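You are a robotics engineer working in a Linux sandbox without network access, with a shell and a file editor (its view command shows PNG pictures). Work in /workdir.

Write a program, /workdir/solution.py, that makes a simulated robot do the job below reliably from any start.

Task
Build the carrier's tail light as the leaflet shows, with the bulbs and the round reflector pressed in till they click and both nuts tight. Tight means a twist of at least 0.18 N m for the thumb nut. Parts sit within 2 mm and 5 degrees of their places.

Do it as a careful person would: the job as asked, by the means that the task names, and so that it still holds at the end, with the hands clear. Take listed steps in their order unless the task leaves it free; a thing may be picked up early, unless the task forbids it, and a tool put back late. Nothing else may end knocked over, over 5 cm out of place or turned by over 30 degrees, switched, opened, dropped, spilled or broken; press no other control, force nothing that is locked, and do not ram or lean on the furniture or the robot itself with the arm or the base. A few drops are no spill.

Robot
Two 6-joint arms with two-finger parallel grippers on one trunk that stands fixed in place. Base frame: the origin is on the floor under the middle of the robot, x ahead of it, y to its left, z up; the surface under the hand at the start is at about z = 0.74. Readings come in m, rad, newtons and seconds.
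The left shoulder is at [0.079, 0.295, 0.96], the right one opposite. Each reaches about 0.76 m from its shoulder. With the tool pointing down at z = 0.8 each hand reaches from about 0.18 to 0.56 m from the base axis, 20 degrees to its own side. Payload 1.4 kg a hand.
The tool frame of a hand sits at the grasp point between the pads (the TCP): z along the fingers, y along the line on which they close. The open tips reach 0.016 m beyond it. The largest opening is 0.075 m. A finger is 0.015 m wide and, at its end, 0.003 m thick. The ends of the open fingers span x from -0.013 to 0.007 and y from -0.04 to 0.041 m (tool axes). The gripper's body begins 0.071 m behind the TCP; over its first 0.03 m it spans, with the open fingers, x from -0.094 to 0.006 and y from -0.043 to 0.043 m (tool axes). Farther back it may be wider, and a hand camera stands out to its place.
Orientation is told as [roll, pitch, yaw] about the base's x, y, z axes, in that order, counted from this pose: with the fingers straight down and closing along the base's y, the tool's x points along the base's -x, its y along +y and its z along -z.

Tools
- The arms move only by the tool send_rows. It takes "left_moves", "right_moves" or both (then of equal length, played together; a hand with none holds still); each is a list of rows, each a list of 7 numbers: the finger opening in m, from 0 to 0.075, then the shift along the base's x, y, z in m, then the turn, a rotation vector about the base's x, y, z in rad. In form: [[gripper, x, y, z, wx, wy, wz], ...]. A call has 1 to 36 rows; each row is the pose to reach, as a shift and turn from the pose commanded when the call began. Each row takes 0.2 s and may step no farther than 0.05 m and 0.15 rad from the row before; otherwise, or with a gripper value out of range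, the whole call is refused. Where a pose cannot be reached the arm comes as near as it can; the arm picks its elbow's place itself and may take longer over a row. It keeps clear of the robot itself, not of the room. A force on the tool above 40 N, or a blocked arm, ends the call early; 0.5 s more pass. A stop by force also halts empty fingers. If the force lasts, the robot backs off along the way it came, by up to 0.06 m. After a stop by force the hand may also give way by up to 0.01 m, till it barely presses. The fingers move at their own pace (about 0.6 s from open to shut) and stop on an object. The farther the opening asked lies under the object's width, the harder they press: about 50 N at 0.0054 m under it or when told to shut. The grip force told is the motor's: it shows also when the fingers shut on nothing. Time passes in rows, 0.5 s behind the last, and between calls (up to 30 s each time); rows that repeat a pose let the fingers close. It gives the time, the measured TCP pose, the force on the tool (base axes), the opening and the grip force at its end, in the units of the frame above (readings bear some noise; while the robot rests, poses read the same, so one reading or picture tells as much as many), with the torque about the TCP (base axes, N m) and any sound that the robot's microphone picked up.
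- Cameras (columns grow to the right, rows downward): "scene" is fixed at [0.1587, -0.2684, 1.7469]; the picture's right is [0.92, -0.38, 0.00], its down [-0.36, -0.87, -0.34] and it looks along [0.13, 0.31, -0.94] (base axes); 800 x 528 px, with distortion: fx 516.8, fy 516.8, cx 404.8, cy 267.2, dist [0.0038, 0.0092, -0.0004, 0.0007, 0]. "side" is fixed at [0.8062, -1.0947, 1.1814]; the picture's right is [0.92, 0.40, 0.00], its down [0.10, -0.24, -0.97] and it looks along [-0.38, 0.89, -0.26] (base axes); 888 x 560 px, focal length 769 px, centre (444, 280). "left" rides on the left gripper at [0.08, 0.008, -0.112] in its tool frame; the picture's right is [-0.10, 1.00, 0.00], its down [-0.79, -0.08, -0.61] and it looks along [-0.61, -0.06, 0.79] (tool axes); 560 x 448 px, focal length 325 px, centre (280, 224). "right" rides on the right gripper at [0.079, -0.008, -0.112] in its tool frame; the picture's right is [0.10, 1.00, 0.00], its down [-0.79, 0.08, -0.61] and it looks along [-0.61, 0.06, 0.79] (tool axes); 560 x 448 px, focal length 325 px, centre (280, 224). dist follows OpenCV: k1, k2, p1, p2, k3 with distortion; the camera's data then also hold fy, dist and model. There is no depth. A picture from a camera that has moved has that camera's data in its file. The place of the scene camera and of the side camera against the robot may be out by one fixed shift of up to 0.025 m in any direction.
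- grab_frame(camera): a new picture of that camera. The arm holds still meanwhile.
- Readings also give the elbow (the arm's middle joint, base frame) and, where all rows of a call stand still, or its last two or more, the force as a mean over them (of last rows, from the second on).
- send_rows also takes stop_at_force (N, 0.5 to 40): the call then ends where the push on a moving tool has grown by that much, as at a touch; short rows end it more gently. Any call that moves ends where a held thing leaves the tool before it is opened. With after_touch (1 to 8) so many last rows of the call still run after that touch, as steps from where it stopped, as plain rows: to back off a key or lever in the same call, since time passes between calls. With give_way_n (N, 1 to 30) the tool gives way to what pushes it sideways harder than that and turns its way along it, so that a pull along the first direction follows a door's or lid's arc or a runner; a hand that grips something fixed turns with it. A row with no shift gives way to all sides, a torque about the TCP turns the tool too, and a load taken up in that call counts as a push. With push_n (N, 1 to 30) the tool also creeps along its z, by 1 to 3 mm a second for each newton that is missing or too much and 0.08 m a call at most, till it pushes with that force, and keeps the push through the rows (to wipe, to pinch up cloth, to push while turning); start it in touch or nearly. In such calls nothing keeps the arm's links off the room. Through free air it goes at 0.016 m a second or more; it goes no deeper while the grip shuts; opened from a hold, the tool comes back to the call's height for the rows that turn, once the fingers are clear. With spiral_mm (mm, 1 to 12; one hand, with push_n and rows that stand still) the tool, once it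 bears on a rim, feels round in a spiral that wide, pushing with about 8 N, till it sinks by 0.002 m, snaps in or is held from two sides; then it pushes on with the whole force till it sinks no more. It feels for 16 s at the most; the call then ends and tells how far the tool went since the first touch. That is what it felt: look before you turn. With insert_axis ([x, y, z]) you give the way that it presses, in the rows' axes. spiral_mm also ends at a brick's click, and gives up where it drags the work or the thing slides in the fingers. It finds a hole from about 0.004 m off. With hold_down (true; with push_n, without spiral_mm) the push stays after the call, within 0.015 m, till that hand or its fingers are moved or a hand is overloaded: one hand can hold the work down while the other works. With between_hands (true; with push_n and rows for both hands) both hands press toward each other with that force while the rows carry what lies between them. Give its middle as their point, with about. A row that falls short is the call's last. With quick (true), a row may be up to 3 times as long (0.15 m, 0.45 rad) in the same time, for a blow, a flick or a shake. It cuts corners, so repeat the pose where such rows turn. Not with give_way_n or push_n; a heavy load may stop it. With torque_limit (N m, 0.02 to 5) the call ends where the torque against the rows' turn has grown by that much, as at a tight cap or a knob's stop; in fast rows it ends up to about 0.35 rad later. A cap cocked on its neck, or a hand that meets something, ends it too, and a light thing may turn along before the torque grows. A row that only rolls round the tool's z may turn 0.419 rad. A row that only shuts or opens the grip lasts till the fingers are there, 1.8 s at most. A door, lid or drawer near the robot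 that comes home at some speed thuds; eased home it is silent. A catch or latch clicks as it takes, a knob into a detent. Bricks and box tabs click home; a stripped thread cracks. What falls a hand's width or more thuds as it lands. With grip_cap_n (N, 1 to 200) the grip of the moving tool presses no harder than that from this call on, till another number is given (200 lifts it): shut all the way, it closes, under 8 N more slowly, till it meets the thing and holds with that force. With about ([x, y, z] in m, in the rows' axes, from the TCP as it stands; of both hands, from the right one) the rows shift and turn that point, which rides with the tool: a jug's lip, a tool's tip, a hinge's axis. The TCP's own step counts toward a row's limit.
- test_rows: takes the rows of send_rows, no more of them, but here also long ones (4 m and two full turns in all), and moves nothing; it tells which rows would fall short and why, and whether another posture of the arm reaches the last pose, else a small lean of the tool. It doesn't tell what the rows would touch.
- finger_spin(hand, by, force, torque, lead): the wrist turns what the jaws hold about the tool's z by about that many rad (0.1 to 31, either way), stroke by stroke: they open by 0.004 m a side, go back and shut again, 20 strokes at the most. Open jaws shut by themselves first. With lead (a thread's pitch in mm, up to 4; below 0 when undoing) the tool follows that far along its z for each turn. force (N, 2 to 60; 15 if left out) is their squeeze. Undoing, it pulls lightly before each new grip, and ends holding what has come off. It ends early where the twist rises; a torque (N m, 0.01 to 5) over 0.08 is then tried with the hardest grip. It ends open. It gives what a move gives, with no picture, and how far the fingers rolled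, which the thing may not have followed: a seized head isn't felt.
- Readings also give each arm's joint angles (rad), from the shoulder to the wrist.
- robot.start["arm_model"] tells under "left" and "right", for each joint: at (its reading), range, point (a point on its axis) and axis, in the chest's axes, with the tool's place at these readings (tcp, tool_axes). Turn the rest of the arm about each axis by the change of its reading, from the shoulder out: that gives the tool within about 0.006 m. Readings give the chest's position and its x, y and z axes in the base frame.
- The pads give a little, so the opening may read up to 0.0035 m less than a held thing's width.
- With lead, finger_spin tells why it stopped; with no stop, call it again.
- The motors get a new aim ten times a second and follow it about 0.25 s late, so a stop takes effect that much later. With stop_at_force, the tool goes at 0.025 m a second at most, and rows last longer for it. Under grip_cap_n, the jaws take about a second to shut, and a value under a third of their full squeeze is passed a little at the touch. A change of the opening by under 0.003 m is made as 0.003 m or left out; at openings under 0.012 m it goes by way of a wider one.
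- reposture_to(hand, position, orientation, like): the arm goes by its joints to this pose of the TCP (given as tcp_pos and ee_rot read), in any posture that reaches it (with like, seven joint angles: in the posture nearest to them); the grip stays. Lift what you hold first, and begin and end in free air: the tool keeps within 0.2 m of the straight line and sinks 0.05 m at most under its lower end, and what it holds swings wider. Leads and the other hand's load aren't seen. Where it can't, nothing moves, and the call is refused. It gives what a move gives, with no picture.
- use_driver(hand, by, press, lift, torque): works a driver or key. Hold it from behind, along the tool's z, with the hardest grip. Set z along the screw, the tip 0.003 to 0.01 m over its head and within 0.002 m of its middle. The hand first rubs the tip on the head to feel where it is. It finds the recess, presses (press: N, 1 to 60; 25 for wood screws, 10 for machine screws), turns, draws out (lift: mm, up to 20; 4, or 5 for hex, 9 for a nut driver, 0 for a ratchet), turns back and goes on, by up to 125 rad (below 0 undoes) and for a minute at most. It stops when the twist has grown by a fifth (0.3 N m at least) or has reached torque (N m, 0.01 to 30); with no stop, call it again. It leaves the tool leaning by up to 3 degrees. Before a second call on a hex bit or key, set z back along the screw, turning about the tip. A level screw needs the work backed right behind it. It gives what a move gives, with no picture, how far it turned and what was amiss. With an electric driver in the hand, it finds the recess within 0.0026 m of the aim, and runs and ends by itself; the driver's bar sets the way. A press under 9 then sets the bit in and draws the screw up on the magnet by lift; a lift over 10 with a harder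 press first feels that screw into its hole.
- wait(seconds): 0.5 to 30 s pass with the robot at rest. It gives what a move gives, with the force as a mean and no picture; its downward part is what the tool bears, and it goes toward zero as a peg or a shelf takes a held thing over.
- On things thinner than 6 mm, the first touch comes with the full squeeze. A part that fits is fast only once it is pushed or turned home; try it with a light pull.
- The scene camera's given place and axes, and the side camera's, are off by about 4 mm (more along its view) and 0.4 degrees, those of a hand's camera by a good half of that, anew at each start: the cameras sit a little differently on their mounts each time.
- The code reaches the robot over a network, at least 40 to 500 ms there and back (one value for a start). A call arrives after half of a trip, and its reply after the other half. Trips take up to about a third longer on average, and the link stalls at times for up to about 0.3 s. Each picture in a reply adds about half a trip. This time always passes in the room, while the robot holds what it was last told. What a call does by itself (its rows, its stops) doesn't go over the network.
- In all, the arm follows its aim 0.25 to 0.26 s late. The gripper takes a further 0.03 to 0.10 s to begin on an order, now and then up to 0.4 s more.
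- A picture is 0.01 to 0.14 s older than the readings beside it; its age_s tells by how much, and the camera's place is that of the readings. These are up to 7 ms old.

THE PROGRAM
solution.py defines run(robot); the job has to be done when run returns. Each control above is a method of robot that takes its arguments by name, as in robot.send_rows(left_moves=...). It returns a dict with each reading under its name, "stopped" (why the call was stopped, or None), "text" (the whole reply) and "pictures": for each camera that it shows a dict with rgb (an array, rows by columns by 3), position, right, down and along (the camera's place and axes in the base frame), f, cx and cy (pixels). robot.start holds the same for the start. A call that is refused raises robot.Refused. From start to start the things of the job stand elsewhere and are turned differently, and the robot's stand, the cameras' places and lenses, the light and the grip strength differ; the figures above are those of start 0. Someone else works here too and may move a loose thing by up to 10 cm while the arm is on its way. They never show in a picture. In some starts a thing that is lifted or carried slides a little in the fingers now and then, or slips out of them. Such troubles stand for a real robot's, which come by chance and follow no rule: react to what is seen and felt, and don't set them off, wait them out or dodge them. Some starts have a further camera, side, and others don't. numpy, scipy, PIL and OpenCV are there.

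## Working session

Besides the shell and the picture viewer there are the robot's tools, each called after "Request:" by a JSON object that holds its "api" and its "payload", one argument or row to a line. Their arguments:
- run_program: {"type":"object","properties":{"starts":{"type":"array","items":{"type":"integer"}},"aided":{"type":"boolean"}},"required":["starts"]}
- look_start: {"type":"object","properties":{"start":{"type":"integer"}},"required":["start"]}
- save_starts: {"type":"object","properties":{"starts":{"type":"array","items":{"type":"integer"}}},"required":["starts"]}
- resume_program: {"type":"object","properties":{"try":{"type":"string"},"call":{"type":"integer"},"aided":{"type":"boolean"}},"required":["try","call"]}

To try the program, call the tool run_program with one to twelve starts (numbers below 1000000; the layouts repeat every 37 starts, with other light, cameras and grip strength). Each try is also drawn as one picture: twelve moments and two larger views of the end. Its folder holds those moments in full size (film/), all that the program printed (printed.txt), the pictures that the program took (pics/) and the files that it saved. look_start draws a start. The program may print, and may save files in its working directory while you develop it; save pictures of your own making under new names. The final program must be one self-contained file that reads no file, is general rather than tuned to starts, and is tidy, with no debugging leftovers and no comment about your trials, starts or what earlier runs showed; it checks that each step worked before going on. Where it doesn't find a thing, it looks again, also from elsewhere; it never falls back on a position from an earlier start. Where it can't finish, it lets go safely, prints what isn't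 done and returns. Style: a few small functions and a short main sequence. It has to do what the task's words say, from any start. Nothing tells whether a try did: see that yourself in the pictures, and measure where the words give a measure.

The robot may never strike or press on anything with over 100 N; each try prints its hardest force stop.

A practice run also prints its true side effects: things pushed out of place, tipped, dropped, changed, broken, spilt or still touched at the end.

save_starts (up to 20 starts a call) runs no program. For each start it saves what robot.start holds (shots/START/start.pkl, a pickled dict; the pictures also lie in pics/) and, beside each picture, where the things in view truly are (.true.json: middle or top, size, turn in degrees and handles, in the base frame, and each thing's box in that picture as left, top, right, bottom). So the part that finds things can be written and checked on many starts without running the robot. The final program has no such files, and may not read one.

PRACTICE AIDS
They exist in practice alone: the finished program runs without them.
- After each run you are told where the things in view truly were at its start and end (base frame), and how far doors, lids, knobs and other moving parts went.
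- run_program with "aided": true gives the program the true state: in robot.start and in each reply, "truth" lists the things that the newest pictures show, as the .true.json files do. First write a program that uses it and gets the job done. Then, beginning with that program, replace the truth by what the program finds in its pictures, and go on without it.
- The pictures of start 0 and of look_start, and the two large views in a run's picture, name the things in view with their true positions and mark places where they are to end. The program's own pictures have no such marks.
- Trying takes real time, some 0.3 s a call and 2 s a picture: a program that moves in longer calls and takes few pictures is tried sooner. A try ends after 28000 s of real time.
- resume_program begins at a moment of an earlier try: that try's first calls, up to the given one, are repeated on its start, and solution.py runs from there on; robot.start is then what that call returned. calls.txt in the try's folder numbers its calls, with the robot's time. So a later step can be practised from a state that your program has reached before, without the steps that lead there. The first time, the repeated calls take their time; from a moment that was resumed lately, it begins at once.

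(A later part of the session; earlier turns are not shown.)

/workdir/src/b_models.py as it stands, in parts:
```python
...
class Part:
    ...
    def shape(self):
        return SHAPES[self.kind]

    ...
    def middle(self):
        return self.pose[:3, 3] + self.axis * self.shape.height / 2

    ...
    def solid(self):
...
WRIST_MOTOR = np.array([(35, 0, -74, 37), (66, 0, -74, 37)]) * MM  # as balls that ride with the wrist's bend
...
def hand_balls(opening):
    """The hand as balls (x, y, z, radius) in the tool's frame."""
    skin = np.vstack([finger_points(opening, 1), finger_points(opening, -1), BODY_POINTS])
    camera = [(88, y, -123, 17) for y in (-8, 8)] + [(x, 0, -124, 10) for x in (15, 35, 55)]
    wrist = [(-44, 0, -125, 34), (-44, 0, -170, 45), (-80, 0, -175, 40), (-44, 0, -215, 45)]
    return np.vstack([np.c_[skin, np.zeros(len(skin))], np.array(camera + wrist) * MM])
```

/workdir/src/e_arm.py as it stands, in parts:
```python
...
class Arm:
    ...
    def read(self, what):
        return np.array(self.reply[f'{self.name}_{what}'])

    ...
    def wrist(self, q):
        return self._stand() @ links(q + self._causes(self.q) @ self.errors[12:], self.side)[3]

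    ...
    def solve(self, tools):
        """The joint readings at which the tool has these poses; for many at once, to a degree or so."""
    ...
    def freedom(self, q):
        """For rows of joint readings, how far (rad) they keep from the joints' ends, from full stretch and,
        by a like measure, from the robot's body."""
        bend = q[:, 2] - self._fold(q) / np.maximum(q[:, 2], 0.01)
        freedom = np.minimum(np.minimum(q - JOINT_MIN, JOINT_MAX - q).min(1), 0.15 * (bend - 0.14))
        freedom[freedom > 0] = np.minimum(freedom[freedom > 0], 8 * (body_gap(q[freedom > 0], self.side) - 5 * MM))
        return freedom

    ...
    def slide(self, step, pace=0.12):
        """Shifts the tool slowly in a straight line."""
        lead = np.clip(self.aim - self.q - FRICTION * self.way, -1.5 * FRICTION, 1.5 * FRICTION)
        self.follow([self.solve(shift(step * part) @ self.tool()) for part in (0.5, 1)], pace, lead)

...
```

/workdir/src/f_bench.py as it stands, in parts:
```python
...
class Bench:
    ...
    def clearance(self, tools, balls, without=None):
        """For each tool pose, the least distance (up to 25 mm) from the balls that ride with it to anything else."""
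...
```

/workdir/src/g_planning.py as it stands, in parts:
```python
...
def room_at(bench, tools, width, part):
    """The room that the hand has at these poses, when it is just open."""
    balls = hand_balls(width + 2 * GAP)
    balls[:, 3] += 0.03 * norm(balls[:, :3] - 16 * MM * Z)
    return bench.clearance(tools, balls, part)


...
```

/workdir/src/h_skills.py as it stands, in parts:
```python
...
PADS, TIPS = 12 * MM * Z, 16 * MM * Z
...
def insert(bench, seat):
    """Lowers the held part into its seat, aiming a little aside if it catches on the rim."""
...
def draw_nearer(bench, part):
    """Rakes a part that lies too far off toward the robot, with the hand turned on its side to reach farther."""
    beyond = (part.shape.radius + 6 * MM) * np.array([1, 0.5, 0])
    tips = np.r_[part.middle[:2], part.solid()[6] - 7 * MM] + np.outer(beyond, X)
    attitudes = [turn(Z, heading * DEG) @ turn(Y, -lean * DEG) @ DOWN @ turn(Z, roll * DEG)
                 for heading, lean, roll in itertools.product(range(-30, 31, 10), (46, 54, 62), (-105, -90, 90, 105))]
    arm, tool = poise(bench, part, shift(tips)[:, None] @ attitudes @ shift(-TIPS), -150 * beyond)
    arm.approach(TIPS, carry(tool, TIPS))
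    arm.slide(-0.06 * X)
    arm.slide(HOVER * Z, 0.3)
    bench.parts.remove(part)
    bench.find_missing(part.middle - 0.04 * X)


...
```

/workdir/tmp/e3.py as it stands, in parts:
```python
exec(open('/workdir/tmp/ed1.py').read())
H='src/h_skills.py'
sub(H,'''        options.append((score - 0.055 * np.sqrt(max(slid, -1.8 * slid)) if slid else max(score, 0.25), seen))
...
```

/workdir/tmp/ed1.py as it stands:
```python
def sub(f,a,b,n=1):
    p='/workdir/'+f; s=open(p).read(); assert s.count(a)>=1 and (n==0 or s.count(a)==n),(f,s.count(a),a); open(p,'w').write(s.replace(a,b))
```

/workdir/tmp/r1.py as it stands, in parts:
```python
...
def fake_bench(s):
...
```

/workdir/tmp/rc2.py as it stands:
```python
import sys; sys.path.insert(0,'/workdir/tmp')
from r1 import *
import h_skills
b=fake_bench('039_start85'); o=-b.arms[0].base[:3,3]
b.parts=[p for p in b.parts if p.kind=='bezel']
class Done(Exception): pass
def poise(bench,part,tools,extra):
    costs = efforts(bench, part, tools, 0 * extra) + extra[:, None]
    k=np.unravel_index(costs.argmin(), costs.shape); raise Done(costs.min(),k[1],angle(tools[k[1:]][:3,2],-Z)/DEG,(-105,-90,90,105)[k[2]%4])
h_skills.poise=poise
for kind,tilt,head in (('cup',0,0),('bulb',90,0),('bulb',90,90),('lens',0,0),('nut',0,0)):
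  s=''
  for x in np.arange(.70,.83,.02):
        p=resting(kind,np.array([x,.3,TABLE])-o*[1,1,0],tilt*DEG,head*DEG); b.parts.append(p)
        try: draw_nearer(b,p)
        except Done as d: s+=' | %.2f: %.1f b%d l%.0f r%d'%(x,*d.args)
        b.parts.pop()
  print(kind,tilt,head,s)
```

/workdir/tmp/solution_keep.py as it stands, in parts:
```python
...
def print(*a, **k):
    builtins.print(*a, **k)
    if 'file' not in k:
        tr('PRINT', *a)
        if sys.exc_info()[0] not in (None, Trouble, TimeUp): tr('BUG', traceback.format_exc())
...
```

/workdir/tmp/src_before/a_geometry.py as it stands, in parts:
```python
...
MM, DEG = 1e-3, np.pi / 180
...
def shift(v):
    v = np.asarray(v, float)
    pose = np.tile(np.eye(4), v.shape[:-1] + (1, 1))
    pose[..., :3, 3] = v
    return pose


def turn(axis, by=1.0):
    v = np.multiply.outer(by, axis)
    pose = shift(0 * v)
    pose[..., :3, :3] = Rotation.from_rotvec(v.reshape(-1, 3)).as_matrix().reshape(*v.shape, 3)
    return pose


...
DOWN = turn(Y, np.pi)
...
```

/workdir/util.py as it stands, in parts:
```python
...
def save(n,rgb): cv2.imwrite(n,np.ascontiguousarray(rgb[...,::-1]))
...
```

```bash
cd /workdir; cat > tmp/rc3.py <<'E'
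import sys; sys.path.insert(0,'/workdir/tmp')
from r1 import *
np.set_printoptions(precision=2)
b=fake_bench('039_start85'); o=-b.arms[0].base[:3,3]; a=b.arms[0]
b.parts=[p for p in b.parts if p.kind=='bezel']
for lean in (45,50,54,62,70):
 for roll in (0,60,90,110,-90):
  best=None
  for x in np.arange(.66,.84,.005):
    tip=np.array([x,.3,.755])-o*[1,1,0]
    T=np.array([shift(tip)@turn(Z,h*DEG)@turn(Y,-lean*DEG)@DOWN@turn(Z,roll*DEG)@shift(-TIPS) for h in range(-30,31,5)])
    q=a.solve(T); f=a.freedom(q)
    if f.max()>0: k=f.argmax(); best=(x,q[k],room_at(b,T[k:k+1],0,None)*1e3,b.clearance(T[k:k+1],hand_balls(0))*1e3,b.clearance(a.wrist(q[k:k+1]),WRIST_MOTOR)*1e3)
  print(lean,roll,best)
print(a.errors*1e3)
E
./py tmp/rc3.py
```

```text
45 0 (np.float64(0.7100000000000001), array([ 0.02,  0.23,  0.47,  0.95,  0.  , -0.04]), array([-0.89], dtype=float32), array([4.05], dtype=float32), array([25.], dtype=float32))
45 60 (np.float64(0.7300000000000001), array([ 0.  ,  0.21,  0.48,  0.97, -0.17, -1.27]), array([-61.64], dtype=float32), array([-56.7], dtype=float32), array([25.], dtype=float32))
45 90 (np.float64(0.7450000000000001), array([ 0.  ,  0.19,  0.5 ,  1.01, -0.17, -1.79]), array([-54.31], dtype=float32), array([-49.37], dtype=float32), array([25.], dtype=float32))
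45 110 (np.float64(0.7500000000000001), array([-0.03,  0.18,  0.53,  1.06, -0.03, -1.99]), array([-32.69], dtype=float32), array([-27.75], dtype=float32), array([25.], dtype=float32))
45 -90 (np.float64(0.7450000000000001), array([0.03, 0.19, 0.5 , 1.01, 0.17, 1.7 ]), array([-16.8], dtype=float32), array([-12.74], dtype=float32), array([25.], dtype=float32))
50 0 (np.float64(0.7250000000000001), array([ 0.02,  0.23,  0.53,  1.1 , -0.  , -0.04]), array([-2.94], dtype=float32), array([2.], dtype=float32), array([25.], dtype=float32))
50 60 (np.float64(0.7450000000000001), array([ 0.01,  0.18,  0.49,  1.09, -0.19, -1.25]), array([-63.14], dtype=float32), array([-58.2], dtype=float32), array([25.], dtype=float32))
50 90 (np.float64(0.7600000000000001), array([ 0.01,  0.14,  0.47,  1.11, -0.19, -1.78]), array([-63.72], dtype=float32), array([-58.78], dtype=float32), array([25.], dtype=float32))
50 110 (np.float64(0.7650000000000001), array([-0.03,  0.12,  0.47,  1.16, -0.03, -1.98]), array([-40.3], dtype=float32), array([-35.36], dtype=float32), array([25.], dtype=float32))
50 -90 (np.float64(0.7600000000000001), array([0.03, 0.14, 0.47, 1.12, 0.19, 1.69]), array([-17.34], dtype=float32), array([-12.4], dtype=float32), array([25.], dtype=float32))
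54 0 (np.float64(0.7400000000000001), array([ 0.02,  0.19,  0.49,  1.17, -0.  , -0.04]), array([-5.2], dtype=float32), array([-0.26], dtype=float32), array([25.], dtype=float32))
54 60 (np.float64(0.7550000000000001), array([ 0.01,  0.17,  0.52,  1.2 , -0.21, -1.24]), array([-64.16], dtype=float32), array([-59.22], dtype=float32), array([25.], dtype=float32))
54 90 (np.float64(0.7700000000000001), array([ 0.01,  0.1 ,  0.45,  1.2 , -0.21, -1.76]), array([-67.26], dtype=float32), array([-62.32], dtype=float32), array([25.], dtype=float32))
54 110 (np.float64(0.7750000000000001), array([-0.01,  0.09,  0.48,  1.25, -0.12, -2.05]), array([-46.97], dtype=float32), array([-42.03], dtype=float32), array([25.], dtype=float32))
54 -90 (np.float64(0.7700000000000001), array([0.02, 0.1 , 0.46, 1.21, 0.2 , 1.68]), array([-24.17], dtype=float32), array([-19.23], dtype=float32), array([25.], dtype=float32))
62 0 (np.float64(0.7600000000000001), array([ 0.02,  0.16,  0.53,  1.39, -0.  , -0.04]), array([-19.38], dtype=float32), array([-14.44], dtype=float32), array([25.], dtype=float32))
62 60 (np.float64(0.7750000000000001), array([ 0.02,  0.09,  0.47,  1.38, -0.24, -1.21]), array([-65.69], dtype=float32), array([-60.75], dtype=float32), array([25.], dtype=float32))
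62 90 (np.float64(0.7800000000000001), array([ 0.02,  0.08,  0.54,  1.45, -0.23, -1.73]), array([-69.68], dtype=float32), array([-64.74], dtype=float32), array([25.], dtype=float32))
62 110 (np.float64(0.7850000000000001), array([-0.  ,  0.04,  0.51,  1.48, -0.14, -2.03]), array([-55.54], dtype=float32), array([-50.6], dtype=float32), array([25.], dtype=float32))
62 -90 (np.float64(0.7800000000000001), array([0.02, 0.08, 0.54, 1.46, 0.23, 1.66]), array([-31.92], dtype=float32), array([-26.97], dtype=float32), array([25.], dtype=float32))
70 0 (np.float64(0.7800000000000001), array([ 0.02,  0.05,  0.45,  1.54, -0.  , -0.04]), array([-42.09], dtype=float32), array([-37.15], dtype=float32), array([25.], dtype=float32))
70 60 (np.float64(0.7850000000000001), array([ 0.  ,  0.04,  0.51,  1.61, -0.15, -1.14]), array([-55.82], dtype=float32), array([-50.87], dtype=float32), array([25.], dtype=float32))
70 90 (np.float64(0.7900000000000001), array([ 0.02, -0.01,  0.49,  1.64, -0.25, -1.7 ]), array([-71.46], dtype=float32), array([-66.52], dtype=float32), array([25.], dtype=float32))
70 110 (np.float64(0.7900000000000001), array([-0.  , -0.03,  0.5 ,  1.68, -0.15, -2.01]), array([-57.41], dtype=float32), array([-52.47], dtype=float32), array([25.], dtype=float32))
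70 -90 (np.float64(0.7900000000000001), array([ 0.01, -0.01,  0.49,  1.64,  0.25,  1.63]), array([-41.7], dtype=float32), array([-37.65], dtype=float32), array([25.], dtype=float32))
[-16.95  -6.9    3.71  -0.32  -4.99  -2.84  -1.68   0.48   0.87  -1.13  -0.35  -0.22   4.31  -0.33  72.35  -9.78  32.7    0.92   1.27   5.38   0.61   1.77   2.85  -0.5   -2.4   -1.68  -1.16   0.
   0.     0.    -0.    -0.     0.  ]
```

```bash
cd /workdir; ./py - <<'E'
import sys; sys.path.insert(0,'/workdir/tmp')
from r1 import *
np.set_printoptions(precision=3)
b=fake_bench('039_start85'); print(np.array(b.room))
E
ls runs/039_start85/film | tail -3; ls runs/039_start85; ./py -c "
from PIL import Image
import glob
f=sorted(glob.glob('/workdir/runs/039_start85/film/*'))[-1]; print(f); Image.open(f).save('/workdir/tmp/show.png')"
```

```text
[[ 0.     0.     2.     2.     0.     0.     0.74   0.   ]
 [ 0.174  0.584  0.146  0.217  0.     0.     0.782  0.   ]
 [ 0.18   0.605  0.12   0.195  0.     0.     0.88   0.   ]
 [ 0.203 -0.584  0.177  0.217  0.     0.     0.772  0.   ]
 [ 0.252  0.028  0.075  0.21   0.084  0.     0.876  1.72 ]
 [-0.47   0.04   0.152  0.426  0.     0.     0.855  0.   ]]
09_648s.png
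10_722s.png
11_814s.png
calls.txt
ck
film
film.png
lags.txt
pics
printed.txt
solution.py
trace.txt
views
/workdir/runs/039_start85/film/11_814s.png
```

View /workdir/tmp/show.png

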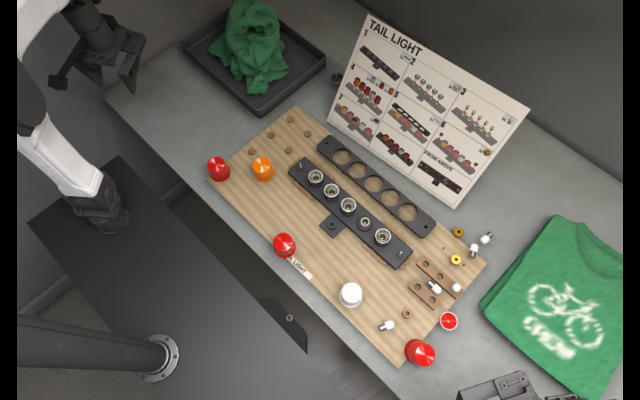

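```bash
cd /workdir; cat > tmp/e4.py <<'E'
exec(open('/workdir/tmp/ed1.py').read())
H='src/h_skills.py'
sub(H,'''toward the robot, with the hand turned on its side to reach farther."""
    beyond = (part.shape.radius + 6 * MM) * np.array([1, 0.5, 0])
    tips = np.r_[part.middle[:2], part.solid()[6] - 7 * MM] + np.outer(beyond, X)
''','''toward the robot with the shut fingertips, set as far over it as they get."""
    beyond = np.arange(-0.6 * part.shape.radius, part.shape.radius + 6 * MM, 3 * MM)
    tips = np.r_[part.middle[:2], part.solid()[6] - 2 * MM] + np.outer(beyond, X)
''')
sub(H,"itertools.product(range(-30, 31, 10), (46, 54, 62), (-105, -90, 90, 105))]","itertools.product(range(-30, 31, 5), range(44, 63, 3), range(-90, 91, 15))]")
sub(H,"-150 * beyond)","-400 * beyond)")
sub(H,"    arm.slide(-0.06 * X)\n","    arm.slide(-0.06 * X - 4 * MM * Z)\n")
E
./py tmp/e4.py; sed -i 's/(-105,-90,90,105)\[k\[2\]%4\]/range(-90,91,15)[k[2]%13]/; s/np.array(\[x,.3,TABLE\])/np.array([x,y,TABLE])/; s/^for kind,tilt,head in/for y in (.272,):\n for kind,tilt,head in/; s/np.arange(.70,.83,.02)/np.arange(.70,.79,.0125)/; s/%.2f: %.1f b%d/%.3f: %.1f b%d/' tmp/rc2.py; ./py tmp/rc2.py
```

```text
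cup 0 0  | 0.700: -8.7 b11 l59 r-60 | 0.712: -8.7 b11 l62 r-60 | 0.725: -8.5 b11 l62 r-60 | 0.737: -5.9 b10 l59 r-60 | 0.750: -1.3 b8 l59 r-45 | 0.762: 3.7 b4 l59 r-45 | 0.775: 8.6 b0 l59 r-45 | 0.787: inf b0 l44 r-90
bulb 90 0  | 0.700: -4.8 b6 l56 r-60 | 0.712: -4.8 b6 l56 r-60 | 0.725: -4.8 b6 l62 r-60 | 0.737: -4.6 b6 l62 r-60 | 0.750: -0.3 b3 l62 r-60 | 0.762: 4.7 b2 l59 r-45 | 0.775: inf b0 l44 r-90 | 0.787: inf b0 l44 r-90
bulb 90 90  | 0.700: -4.8 b6 l56 r-60 | 0.712: -4.8 b6 l56 r-60 | 0.725: -4.8 b6 l62 r-60 | 0.737: -4.6 b6 l62 r-60 | 0.750: -0.3 b3 l62 r-60 | 0.762: 4.7 b2 l59 r-45 | 0.775: inf b0 l44 r-90 | 0.787: inf b0 l44 r-90
lens 0 0  | 0.700: -12.7 b16 l62 r-30 | 0.712: -12.7 b16 l62 r-75 | 0.725: -12.5 b16 l59 r-90 | 0.737: -11.7 b16 l62 r-90 | 0.750: -6.8 b12 l62 r-90 | 0.762: -1.9 b8 l62 r-90 | 0.775: 3.1 b4 l62 r-90 | 0.787: 8.4 b0 l62 r-90
nut 0 0  | 0.700: -6.5 b8 l56 r-60 | 0.712: -6.5 b8 l59 r-60 | 0.725: -6.4 b8 l59 r-60 | 0.737: -5.3 b8 l59 r-60 | 0.750: -1.0 b7 l59 r-45 | 0.762: 3.9 b3 l59 r-45 | 0.775: inf b0 l44 r-90 | 0.787: inf b0 l44 r-90
```

```bash
cd /workdir && ls && ls dev && wc -l src/*.py && cat dev/x.py && cat dev/short.py
```

```text
__pycache__
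ba.py
build.py
ck
dev
dv.py
ends.py
f.sh
kin.py
lags.txt
pics
py
runs
shots
show.py
sm.sh
snap.sh
snaps
solution.py
src
start0
tmp
trace.txt
tt.sh
util.py
views
close.py
e1.py
e2.py
hard.py
log.py
probe.py
short.py
survey.py
x.py
  122 src/a_geometry.py
  280 src/b_models.py
  209 src/c_vision.py
  210 src/d_finding.py
  237 src/e_arm.py
  194 src/f_bench.py
  176 src/g_planning.py
  241 src/h_skills.py
  143 src/i_job.py
 1812 total
import builtins
def print(*a, **k):
    builtins.print(*a, **k)
    if 'file' not in k:
        tr('PRINT', *a)
        if sys.exc_info()[0] not in (None, Trouble, TimeUp): tr('BUG', traceback.format_exc())
def after(b, part):
    v = b.look(); q = fit_part(part, [v], doubt_of(1, 2), b.solids(part)); tr('   after', ps(q), 'belief %.2f' % belief(q, [v], b.solids(part))[0], true_near(b, part.middle, part.kind))
def off_truth(w):
    d = min([norm(np.array(t['centre']) - ORIGIN[0] - w.middle) for t in TRUTH[0] or [] if t['name'].endswith(w.kind)] or [0])
    return 'OFF %.1f' % (1e3 * d) if d > 2.7 * MM else ''
_in_hand = in_hand
def in_hand(b, *a):
    old = b.held.middle; v = _in_hand(b, *a); w = b.held.at(v.tool @ b.held.pose)
    tr('   in hand', ps(b.held), 'moved', mm(b.held.middle - old), 'belief %.2f' % likeness(w, [v], solids=b.solids())[0][0], off_truth(w), 'mid', mm(w.middle), 'tilt %.0f' % (angle(w.axis, Z) / DEG), true_near(b, w.middle, w.kind))
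    if CHEAT and off_truth(w):
        c = min([np.array(t['centre']) - ORIGIN[0] for t in TRUTH[0] if t['name'].endswith(w.kind)], key=lambda c: norm(c - w.middle))
        if norm(c - w.middle) < .015: b.held.pose = inverse(v.tool) @ shift(c - w.middle) @ w.pose
    return v
CHEAT = False
_approach = Arm.approach
def approach_logged(self, p, t):
    r = _approach(self, p, t); tr('   approached', mm(t[0]), 'miss', *map(mm, carry(self.tool(), p) - t)); return r
Arm.approach = approach_logged
_touch_down = touch_down
def touch_down(b, t):
    before = b.holding().marks - t; r = _touch_down(b, t); tr('   touched down from', *map(mm, before), 'miss', *map(mm, b.holding().marks - t), 'BLOCKED' if r > 3 * MM else ''); return r
_plan = plan
def plan(b, p, s):
    w = _plan(b, p, s); tr('PLAN', ps(p), p.colour, '->', ps(w.goal), w.arm.name, 'cost %.1f lean %.0f width %.0f' % (w.cost, np.arctan2(w.hold[0, 2], -w.hold[2, 2]) / DEG, 1e3 * w.width), 'tool z', w.tool[:3, 2].round(2).tolist()); return w
_identify = identify; LAST = [None]
def identify(*a, **k):
    LAST[0] = _identify(*a, **k); return LAST[0]
_examine = Bench.examine
def examine_logged(b, part):
    old = part.middle; r = _examine(b, part); s, p = LAST[0]
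    tr('   examined' if r else '   EXAMINE FAILED', p.kind, p.colour, mm(p.middle), 'tilt %.0f' % (angle(p.axis, Z) / DEG), 'belief %.2f' % s, 'moved %.1f' % (1e3 * norm(p.middle - old)), true_near(b, old, part.kind)); return r
Bench.examine = examine_logged
_likeness = likeness
def likeness(*a, **k):
    r = _likeness(*a, **k)
    if sys._getframe(1).f_code.co_name == 'take': tr('   hover belief %s %.2f' % (a[0].kind, r[0][0]), mm(a[0].middle))
    return r
_find_missing = Bench.find_missing
def find_missing_logged(b, near=None):
    old = list(b.parts); tr('FIND', near is not None and mm(near)); _find_missing(b, near)
    tr('FOUND', *['%s%s' % (p.kind, mm(p.middle)) for p in b.parts if p not in old][:3], 'missing', [s for s in KIT if b.missing(*s)])
Bench.find_missing = find_missing_logged
_next_part = next_part
def next_part(b, seats):
    checkpoint(b, seats[0].kind + str(len(seats)))
    if time.time() - T0 > LIMIT: raise TimeUp
    return _next_part(b, seats)
class TimeUp(BaseException): pass
T0, LIMIT = time.time(), 5000
_insert = insert
def insert(b, seat):
    n = CALLS[0]; _insert(b, seat); tr('   inserted', seat.kind, 'calls', CALLS[0] - n)
_slide = Arm.slide
def slide_logged(self, step, *a):
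    _slide(self, step, *a); f = sys._getframe(1)
    if f.f_code.co_name == 'insert': l = f.f_locals; tr('   step', mm(step[2:]), 'to mouth', *map(mm, l['bench'].holding().marks - l['places'] - l['mouth']))
Arm.slide = slide_logged
_tighten = tighten
def tighten(*a):
    r = _tighten(*a); tr('   TWIST %.2f' % r); return r
_init = Bench.__init__
def init_logged(b, robot):
    _init(b, robot); robot.bench = b
Bench.__init__ = init_logged
_run = run
def run(robot):
    robot = Counted(robot)
    ORIGIN[0] = next((np.array(t['centre']) * [1, 1, 0] - [.097, 0, 0] for t in robot.start.get('truth', []) if t['name'] == 'lens bezel'), np.zeros(3))
    try: _run(robot)
    except TimeUp: print('time up')
    import resource; tr('END calls', CALLS[0], 'cpu %.0f real %.0f' % (time.process_time(), time.time() - T0), 'MB', resource.getrusage(0).ru_maxrss // 1024)
def resume(robot, path, kinds=None):
    b = open_bench(robot, path)
    todo = [s for s in leaflet_seats() if (not kinds or s.kind in kinds) and not any(p.seated and p.kind == s.kind and norm(p.middle - s.middle) < .01 for p in b.parts)]
    try: build(b, todo); withdraw(b)
    except TimeUp: print('time up')
    tr('END', [s.kind for s in todo])
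LIMIT = 330
```

```bash
cd /workdir && cat src/h_skills.py src/i_job.py
```

```text
from g_planning import *


# ------------------------------------------------------------------ taking, setting down and seating a part

GRIPS = {'cup': 45, 'bulb': 40, 'lens': 25, 'nut': 40, 'reflector': 40, 'bezel': 200}
PADS, TIPS = 12 * MM * Z, 16 * MM * Z
NUT_OPENING, ENOUGH_TWIST = 32.5 * MM, 0.28


def opening_at(bench, tool, width, part=None):
    return min(width + 2 * GAP + np.clip(room_at(bench, tool[None], width, part)[0], -1.5 * MM, 9 * MM), WIDE)


def in_hand(bench, mm=0.6, degrees=2, slides=range(-6, 9, 2)):
    """Looks where the held part sits between the fingers, in whose plane it may have shifted, turned or,
    if the picture clearly says so, slid by some mm."""
    view, solids, options = bench.look(), bench.solids(), []
    across = view.tool[:3, 1]
    plane = frame(0 * X, unit(across * across[2] - Z), across)[:3, :3]
    axes = np.kron(np.eye(2), plane)
    for slid in slides:
        doubt = doubt_of(np.array([0.5, mm, 1 if slid else mm]), np.array([degrees + max(slid, 0) / 3, 0.6, 1]))
        guess = bench.held.at(shift(slid * MM * plane[:, 2]) @ view.tool @ bench.held.pose)
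        seen = fit_part(guess, [view], axes @ doubt @ axes.T, solids, (3, 2, 2))
        score = likeness(seen, [view], solids=solids)[0][0]
        options.append((score - 0.055 * np.sqrt(max(slid, -1.8 * slid)) if slid else max(score, 0.25), score, seen))
    _, score, seen = max(options, key=lambda option: option[0])
    bench.held.pose = inverse(view.tool) @ seen.pose
    bench.held.doubted &= score < 0.23
    return view


def take(bench, part, way):
    arm = way.arm
    bench.use(arm)
    arm.grip(opening := opening_at(bench, way.tool, way.width, part))
    bench.travel(shift(HOVER * Z) @ way.tool)
    view, solids = bench.look(), bench.solids(part)
    seen = fit_part(part, [view], doubt_of(np.array([1.5, 1.5, 0.3 if view.located else 1.5]), 0.7), solids)
    in_sight = len(shown(seen.lines(view.eye), view, solids)[0]) > 15
    if in_sight and likeness(seen, [view], solids=solids)[0] < 0.4 * SURE[part.kind]:
        raise Trouble(f'the {part.kind} is not where it was')
    if arm.approach(PADS, carry(way.tool, PADS) + seen.middle - part.middle) > 4 * MM:
        raise Trouble(f'the fingers met something over the {part.kind}')
    with suppress(Trouble):  # the part may shift as the fingers shut; their width tells how it went
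        arm.grip(0, grip_cap_n=GRIPS[part.kind])
    width, any_hold_will_do = arm.read('grip_width') + MM, way.cost > 8 and not way.goal.seated
    if not (7 * MM if any_hold_will_do else way.width - 4 * MM) < width < way.width + 4 * MM:
        arm.grip(opening)
        raise Trouble(f'the fingers missed the {part.kind}')
    bench.parts.remove(part)
    bench.held, bench.grasp = replace(seen, pose=inverse(arm.tool()) @ seen.pose, doubted=True), replace(way, width=width)
    bench.held.pose[1, 3] -= carry(bench.held.pose @ inverse(part.pose) @ way.tool, PADS)[0, 1]
    arm.slide(max(HOVER, hover_height(part.kind, part.near_seat)) * Z, 0.3)
    in_hand(bench)


def carrying(bench, poses, rise):
    """The poses of the tool that put the held part in each of these poses, and how awkward they are."""
    arm, tools = bench.arm, stances(poses, bench.held.pose, spins_of(bench.held))
    costs = efforts(bench, bench.held, tools, np.full(len(poses), bench.grasp.width), rise)[bench.arms.index(arm)]
    if not np.isfinite(costs).any():
        raise Trouble(f'the {bench.held.kind} sits wrong in the hand')
    return tools, costs + 0.1 * abs(arm.solve(tools) - arm.q).max(-1)


def hover(bench, goal):
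    """Carries the held part to just over the goal, set as it is to lie there. Gives the places for its marks."""
    height = hover_height(goal.kind, goal.seated)
    for _ in range(3):
        tools, costs = carrying(bench, goal.pose[None], height)
        bench.travel(shift(height * Z) @ tools[0, costs.argmin()])
        in_hand(bench)
        if angle(bench.holding().axis, goal.axis) < 2.5 * DEG:
            break
    return goal.marks[norm(goal.marks - bench.holding().marks[0]).argsort()]


def let_go(bench):
    bench.arm.relax()
    bench.parts.append(bench.holding())
    bench.held = None
    width = max(bench.grasp.width, bench.arm.read('grip_width'))
    bench.arm.grip(opening_at(bench, bench.arm.tool(), width, bench.parts[-1]))
    bench.arm.slide(HOVER * Z, 0.3)


def touch_down(bench, places):
    """Lowers the held part straight on until it rests; gives how far over its place that is."""
    arm, marks = bench.arm, bench.held.marks
    height = arm.height(marks, places)
    for _ in range(12):
        arm.slide(-np.clip(height + 3 * MM, 4 * MM, 10 * MM) * Z)
        before, height = height, arm.height(marks, places)
        if not -6 * MM < height < before - (MM if before > 3 * MM else 2 * MM):
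            break
    return height


def set_down(bench, goal):
    places = hover(bench, goal)
    held_up = bench.arm.approach(bench.held.marks, places + 4 * MM * Z) > 8 * MM or touch_down(bench, places) > 10 * MM
    if held_up and bench.held.mishaps < 3:
        raise Trouble(f'the {goal.kind} met something on its way down')
    let_go(bench)


def put_aside(bench):
    """Sets the held part down away from where it was to go, or else back where it was taken from."""
    spots = [spot for spot in free_spots(bench, bench.held) if norm(spot - bench.grasp.goal.middle) > 0.06]
    poses = np.reshape([lay_downs(bench.held, spot)[:, ::2] for spot in spots], (-1, 4, 4))
    try:
        costs = carrying(bench, poses, HOVER)[1].min(1) + 1 - poses[:, 2, 2]
        set_down(bench, bench.held.at(poses[costs.argmin()]))
    except Trouble:
        if bench.held:
            bench.travel(shift(HOVER * Z) @ bench.grasp.tool)
            touch_down(bench, carry(bench.grasp.tool, bench.held.marks))
            let_go(bench)


def insert(bench, seat):
    """Lowers the held part into its seat, aiming a little aside if it catches on the rim."""
    arm, places, (_, mouth, rest) = bench.arm, hover(bench, seat), np.outer(ENTRIES[seat.kind], MM * Z)
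    if bench.held.doubted and bench.held.mishaps < 2:
        raise Trouble(f'the {seat.kind} is not seen clearly in the hand')
    for aside in (0 * X, X, Y, -X, -Y):
        if arm.approach(bench.held.marks, places + mouth + 4 * MM * Z) > 8 * MM:
            break
        in_hand(bench, 0.3, 0.5, [0])
        for _ in range(3):
            arm.centre(bench.held.marks, places + mouth + 1.2 * MM * aside)
            arm.slide(-5 * MM * Z)
            if arm.height(bench.held.marks, places + mouth) < -3.5 * MM:
                if touch_down(bench, places + rest) < max(7 * MM, 0.3 * mouth[2]):
                    return let_go(bench)
                break
        arm.slide((7 * MM - arm.height(bench.held.marks, places + mouth)) * Z)
    seat.mishaps += 1
    raise Trouble(f'the {seat.kind} does not go into its seat')


def poise(bench, part, tools, extra):
    """Brings a shut hand just over the easiest of these poses, whose rows have extra costs. Gives arm and pose."""
    costs = efforts(bench, part, tools, 0 * extra) + extra[:, None]
    if np.isinf(costs.min()):
        raise Trouble(f'the {part.kind} is out of reach')
    side, *best = np.unravel_index(costs.argmin(), costs.shape)
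    bench.use(bench.arms[side])
    bench.arm.grip(0)
    bench.travel(shift(15 * MM * Z) @ tools[tuple(best)])
    bench.look()
    return bench.arm, tools[tuple(best)]


def draw_nearer(bench, part):
    """Rakes a part that lies too far off toward the robot with the shut fingertips, set as far over it as they get."""
    beyond = np.arange(-0.6 * part.shape.radius, part.shape.radius + 6 * MM, 3 * MM)
    tips = np.r_[part.middle[:2], part.solid()[6] - 2 * MM] + np.outer(beyond, X)
    attitudes = [turn(Z, heading * DEG) @ turn(Y, -lean * DEG) @ DOWN @ turn(Z, roll * DEG)
                 for heading, lean, roll in itertools.product(range(-30, 31, 5), range(44, 63, 3), range(-90, 91, 15))]
    arm, tool = poise(bench, part, shift(tips)[:, None] @ attitudes @ shift(-TIPS), -400 * beyond)
    arm.approach(TIPS, carry(tool, TIPS))
    arm.slide(-0.06 * X - 4 * MM * Z)
    arm.slide(HOVER * Z, 0.3)
    bench.parts.remove(part)
    bench.find_missing(part.middle - 0.04 * X)


# ------------------------------------------------------------------ making a seated part fast

def clicked(bench):
    """Whether one more click has been heard than the parts made fast so far account for."""
    clicks = sum('snap' in sound for arm in bench.arms for sound in arm.sounds)
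    return clicks > sum(part.seated and part.kind in ('bulb', 'reflector') for part in bench.parts)


def press_home(bench, part):
    """Presses on the part with the shut fingertips until it clicks."""
    top, leans = carry(part.pose, part.shape.height * Z), np.arange(-20, 21, 5) * DEG
    arm, tool = poise(bench, part, stances(shift(top[0]), shift(TIPS) @ DOWN @ turn(Y, leans), 36), 6 * leans ** 2)
    arm.approach(TIPS, top + 4 * MM * Z)
    tool = shift((top - carry(arm.tool(), TIPS))[0]) @ arm.tool()
    for force in (4, 10, 16, 22, 28, 34):
        arm.press(tool, TIPS, force)
        if clicked(bench) or norm(carry(arm.tool(), TIPS) - top) > (8 + 0.35 * force) * MM:  # the arm flexes
            break
    arm.press(tool, TIPS, 0)
    arm.slide(HOVER * Z, 0.3)
    if not clicked(bench):
        if force <= 10:  # the tips met nothing there
            bench.parts.remove(part)
        raise Trouble(f'the {part.kind} did not click')


def stroke_of(bench, nut, seat):
    """The arm that can turn the nut farthest in one go, and the poses of its tool on the way, clockwise."""
    tools = stances(seat.pose, shift([-MM, 0, 10 * MM]) @ DOWN @ shift(-16 * MM * Z), 72)[::-1]
    costs = efforts(bench, nut, tools[:, None], np.full(72, NUT_OPENING - 2 * GAP), 15 * MM)[..., 0]
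    runs = [(arm, list(run)) for arm, cost in zip(bench.arms, costs)
            for usable, run in itertools.groupby(np.arange(144) % 72, lambda k: cost[k] < 2) if usable]
    arm, run = max(runs, key=lambda option: len(option[1]), default=(None, []))
    if len(run) < 6:
        raise Trouble('there is no room to turn the nut')
    return arm, tools[run]


def tighten(arm, tools):
    """Turns slowly with the hardest grip. Gives the twist that was held over two steps."""
    arm.grip(0, grip_cap_n=200)
    lead, twists = arm.aim - arm.solve(tools[0]), [0, 0]
    for tool in tools[1:14]:
        arm.send([arm.solve(tool) + lead])
        twists.append(arm.read('ft_torque')[2])
        if min(twists[-2:]) > 1.2 * ENOUGH_TWIST:
            break
    arm.grip(NUT_OPENING)
    return np.minimum(twists[1:], twists[:-1]).max()


def screw_down(bench, nut, seat):
    """Runs the nut down with a light grip, which slips when it is home, and then tightens it."""
    arm, tools = stroke_of(bench, nut, seat)
    bench.use(arm)
    arm.grip(NUT_OPENING)
    bench.travel(shift(HOVER * Z) @ tools[0])
    bench.look()
    arm.approach(PADS, carry(tools[0], PADS))
    turns = max(nut.pose[2, 3] - seat.pose[2, 3], 0) / THREAD_PITCH + 1.5
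    for _ in range(int(turns * 72 / (len(tools) - 1))):
        arm.grip(0, grip_cap_n=12)
        arm.follow([arm.solve(tool) for tool in tools[1:]])
        arm.grip(NUT_OPENING)
        arm.fly([arm.solve(tool) for tool in tools[::-1]])
    arm.approach(PADS, carry(tools[0], PADS))
    twist = tighten(arm, tools)
    arm.slide(HOVER * Z, 0.3)
    if not bench.examine(nut) or nut.pose[2, 3] > seat.pose[2, 3] + 3 * MM or twist < ENOUGH_TWIST:
        raise Trouble('the nut is not tight yet')
    print(f'nut tightened with {twist:.2f} N m')
from h_skills import *


# ------------------------------------------------------------------ the job

def leaflet_seats():
    """The seats that are to be filled, in the leaflet's order."""
    steps = [('cup', ['chrome'] * 5), ('bulb', ['white'] * 5), ('lens', ['orange', 'red', 'red', 'white', 'red']),
             ('bezel', ['']), ('nut', ['brass'] * 2), ('reflector', ['red'])]
    return [Part(kind, shift(place), colour, seated=True) for kind, colours in steps
            for place, colour in zip(SEATS[kind], colours)]


def seats_for(part, seats):
    return [seat for seat in seats if (seat.kind, seat.colour) == (part.kind, part.colour)]


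def sits_in(part, seat):
    """Whether the part is in the seat, though it may not be pressed or screwed home yet."""
    misses = part.marks[:, None] - seat.marks + part.shape.height * (part.axis - Z)
    aside, above = np.array({'cup': (1.7, 3.5), 'bulb': (3, 6), 'bezel': (8, 5)}.get(part.kind, (3, 3.5))) * MM
    return (norm(misses[..., :2]).min(1).max() < aside and angle(part.axis, Z) < 8 * DEG
            and misses[..., 2].max() < ENTRIES[part.kind][2] * MM + above)


def next_part(bench, seats):
    """The part to go on with: one that has just reached a seat, or else the easiest to take."""
    def loose():
        return [part for part in bench.loose() if seats_for(part, seats)]

    def effort(part):
        taking = -10 if part.near_seat else min(picking(bench, part)[0].min(), 10)
        return taking + 3 * (1 - part.axis[2]) + 4 * part.mishaps

    if not loose():
        bench.find_missing()
    if not loose():
        bench.parts += [replace(seat, seated=False) for seat in seats]  # it may have dropped into its place
    return min(loose(), key=effort)


def move_on(bench, part, seats):
    """Brings the part to a seat or nearer to one; where others hem it in, one of those is moved first."""
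    way, other = plan(bench, part, seats_for(part, seats)), in_the_way(bench, part)
    if other and not bench.confirm(other):
        return
    if other:
        way, part = min((way, part), (plan(bench, other, seats_for(other, seats)), other), key=lambda option: option[0].cost)
    if np.isinf(way.cost):
        raise Trouble(f'the {part.kind} is out of reach')
    take(bench, part, way)
    (insert if way.goal.seated else set_down)(bench, way.goal)


def advance(bench, part, seats):
    """Looks how the part lies and does what it needs next. Gives its seat if it is now fast in one."""
    far_off = carry(inverse(bench.arms[0].base), part.middle)[0, 0] > 0.66
    if far_off and picking(bench, part)[0].min() + 5 * part.mishaps > 20:
        return draw_nearer(bench, part)
    if not bench.confirm(part) or not all(bench.confirm(other) for other in bench.loose() if other.doubted):
        return None
    seat = next((seat for seat in seats_for(part, seats) if sits_in(part, seat)), None)
    if not seat:
        return move_on(bench, part, seats)
    if part.kind == 'nut':
        screw_down(bench, part, seat)
    elif part.kind in ('bulb', 'reflector') and not clicked(bench):
        press_home(bench, part)
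    part.pose, part.seated = seat.pose, True
    return seat


def free_hand(bench):
    """After a mishap: puts down what the hand still holds, or looks for what it has lost, and lifts it clear."""
    arm, lost = bench.arm, None
    for part in bench.loose():
        part.doubted |= norm(part.middle - arm.tool()[:3, 3]) < 0.14
    width = arm.grip(0) if bench.held else arm.read('grip_width')
    among_things = bench.clearance(arm.tool()[None], hand_balls(width))[0] < 12 * MM
    if bench.held and width < (bench.grasp.width - 6 * MM if among_things else 4 * MM):
        lost, bench.held = bench.holding(), None
    if not bench.held and not arm.opening and width > 4 * MM:
        arm.grip(width + 2 * GAP)
    if among_things and arm.freedom(arm.solve(shift([HOVER * Z]) @ arm.tool()))[0] > 0:
        arm.slide(HOVER * Z, 0.3)
    if bench.held:
        in_hand(bench, 2, 3)
        put_aside(bench)
    if lost:
        bench.find_missing(lost.middle)


def recheck(bench, kind, todo):
    """Puts the seats of this kind back on the list."""
    for part in bench.parts:
        if part.seated and part.kind == kind:
            todo.insert(0, replace(part))
            part.seated = False


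def build(bench, todo):
    """Fills the seats step by step and strikes them off the list, for as long as that gets on."""
    upset, rounds, fewest = False, 0, len(todo)
    while todo and rounds < 25:
        part, seats = None, [seat for seat in todo if seat.kind == todo[0].kind]
        try:
            if upset:
                free_hand(bench)
            part, upset = next_part(bench, seats), False
            if seat := advance(bench, part, seats):
                todo.remove(seat)
                bench.snags = []
        except Exception as trouble:
            print(f'trying again: {trouble}')
            upset, bench.snags = True, [*bench.snags, bench.arm.tool()][-4:] if part and part.mishaps else []
            for item in filter(None, (part, bench.held)):
                item.mishaps += 1
            if bench.held and bench.held.kind == 'bezel':
                recheck(bench, 'lens', todo)
        rounds, fewest = (0, len(todo)) if len(todo) < fewest else (rounds + 1, fewest)


def withdraw(bench):
    """Leaves nothing in the hands, and the hands clear of the work."""
    try:
        free_hand(bench)
    except Exception:
        if bench.held:
            touch_down(bench, bench.holding().marks * [1, 1, 0] + BOARD * Z)
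            let_go(bench)
    bench.use(None)


def run(robot):
    bench, todo = Bench(robot), leaflet_seats()
    try:
        bench.start()
        bench.find_missing()
        build(bench, todo)
        withdraw(bench)
    except Exception as trouble:
        print(f'stopping: {trouble}')
    print('not done: ' + ', '.join(seat.kind for seat in todo) if todo else 'the tail light is built')
```

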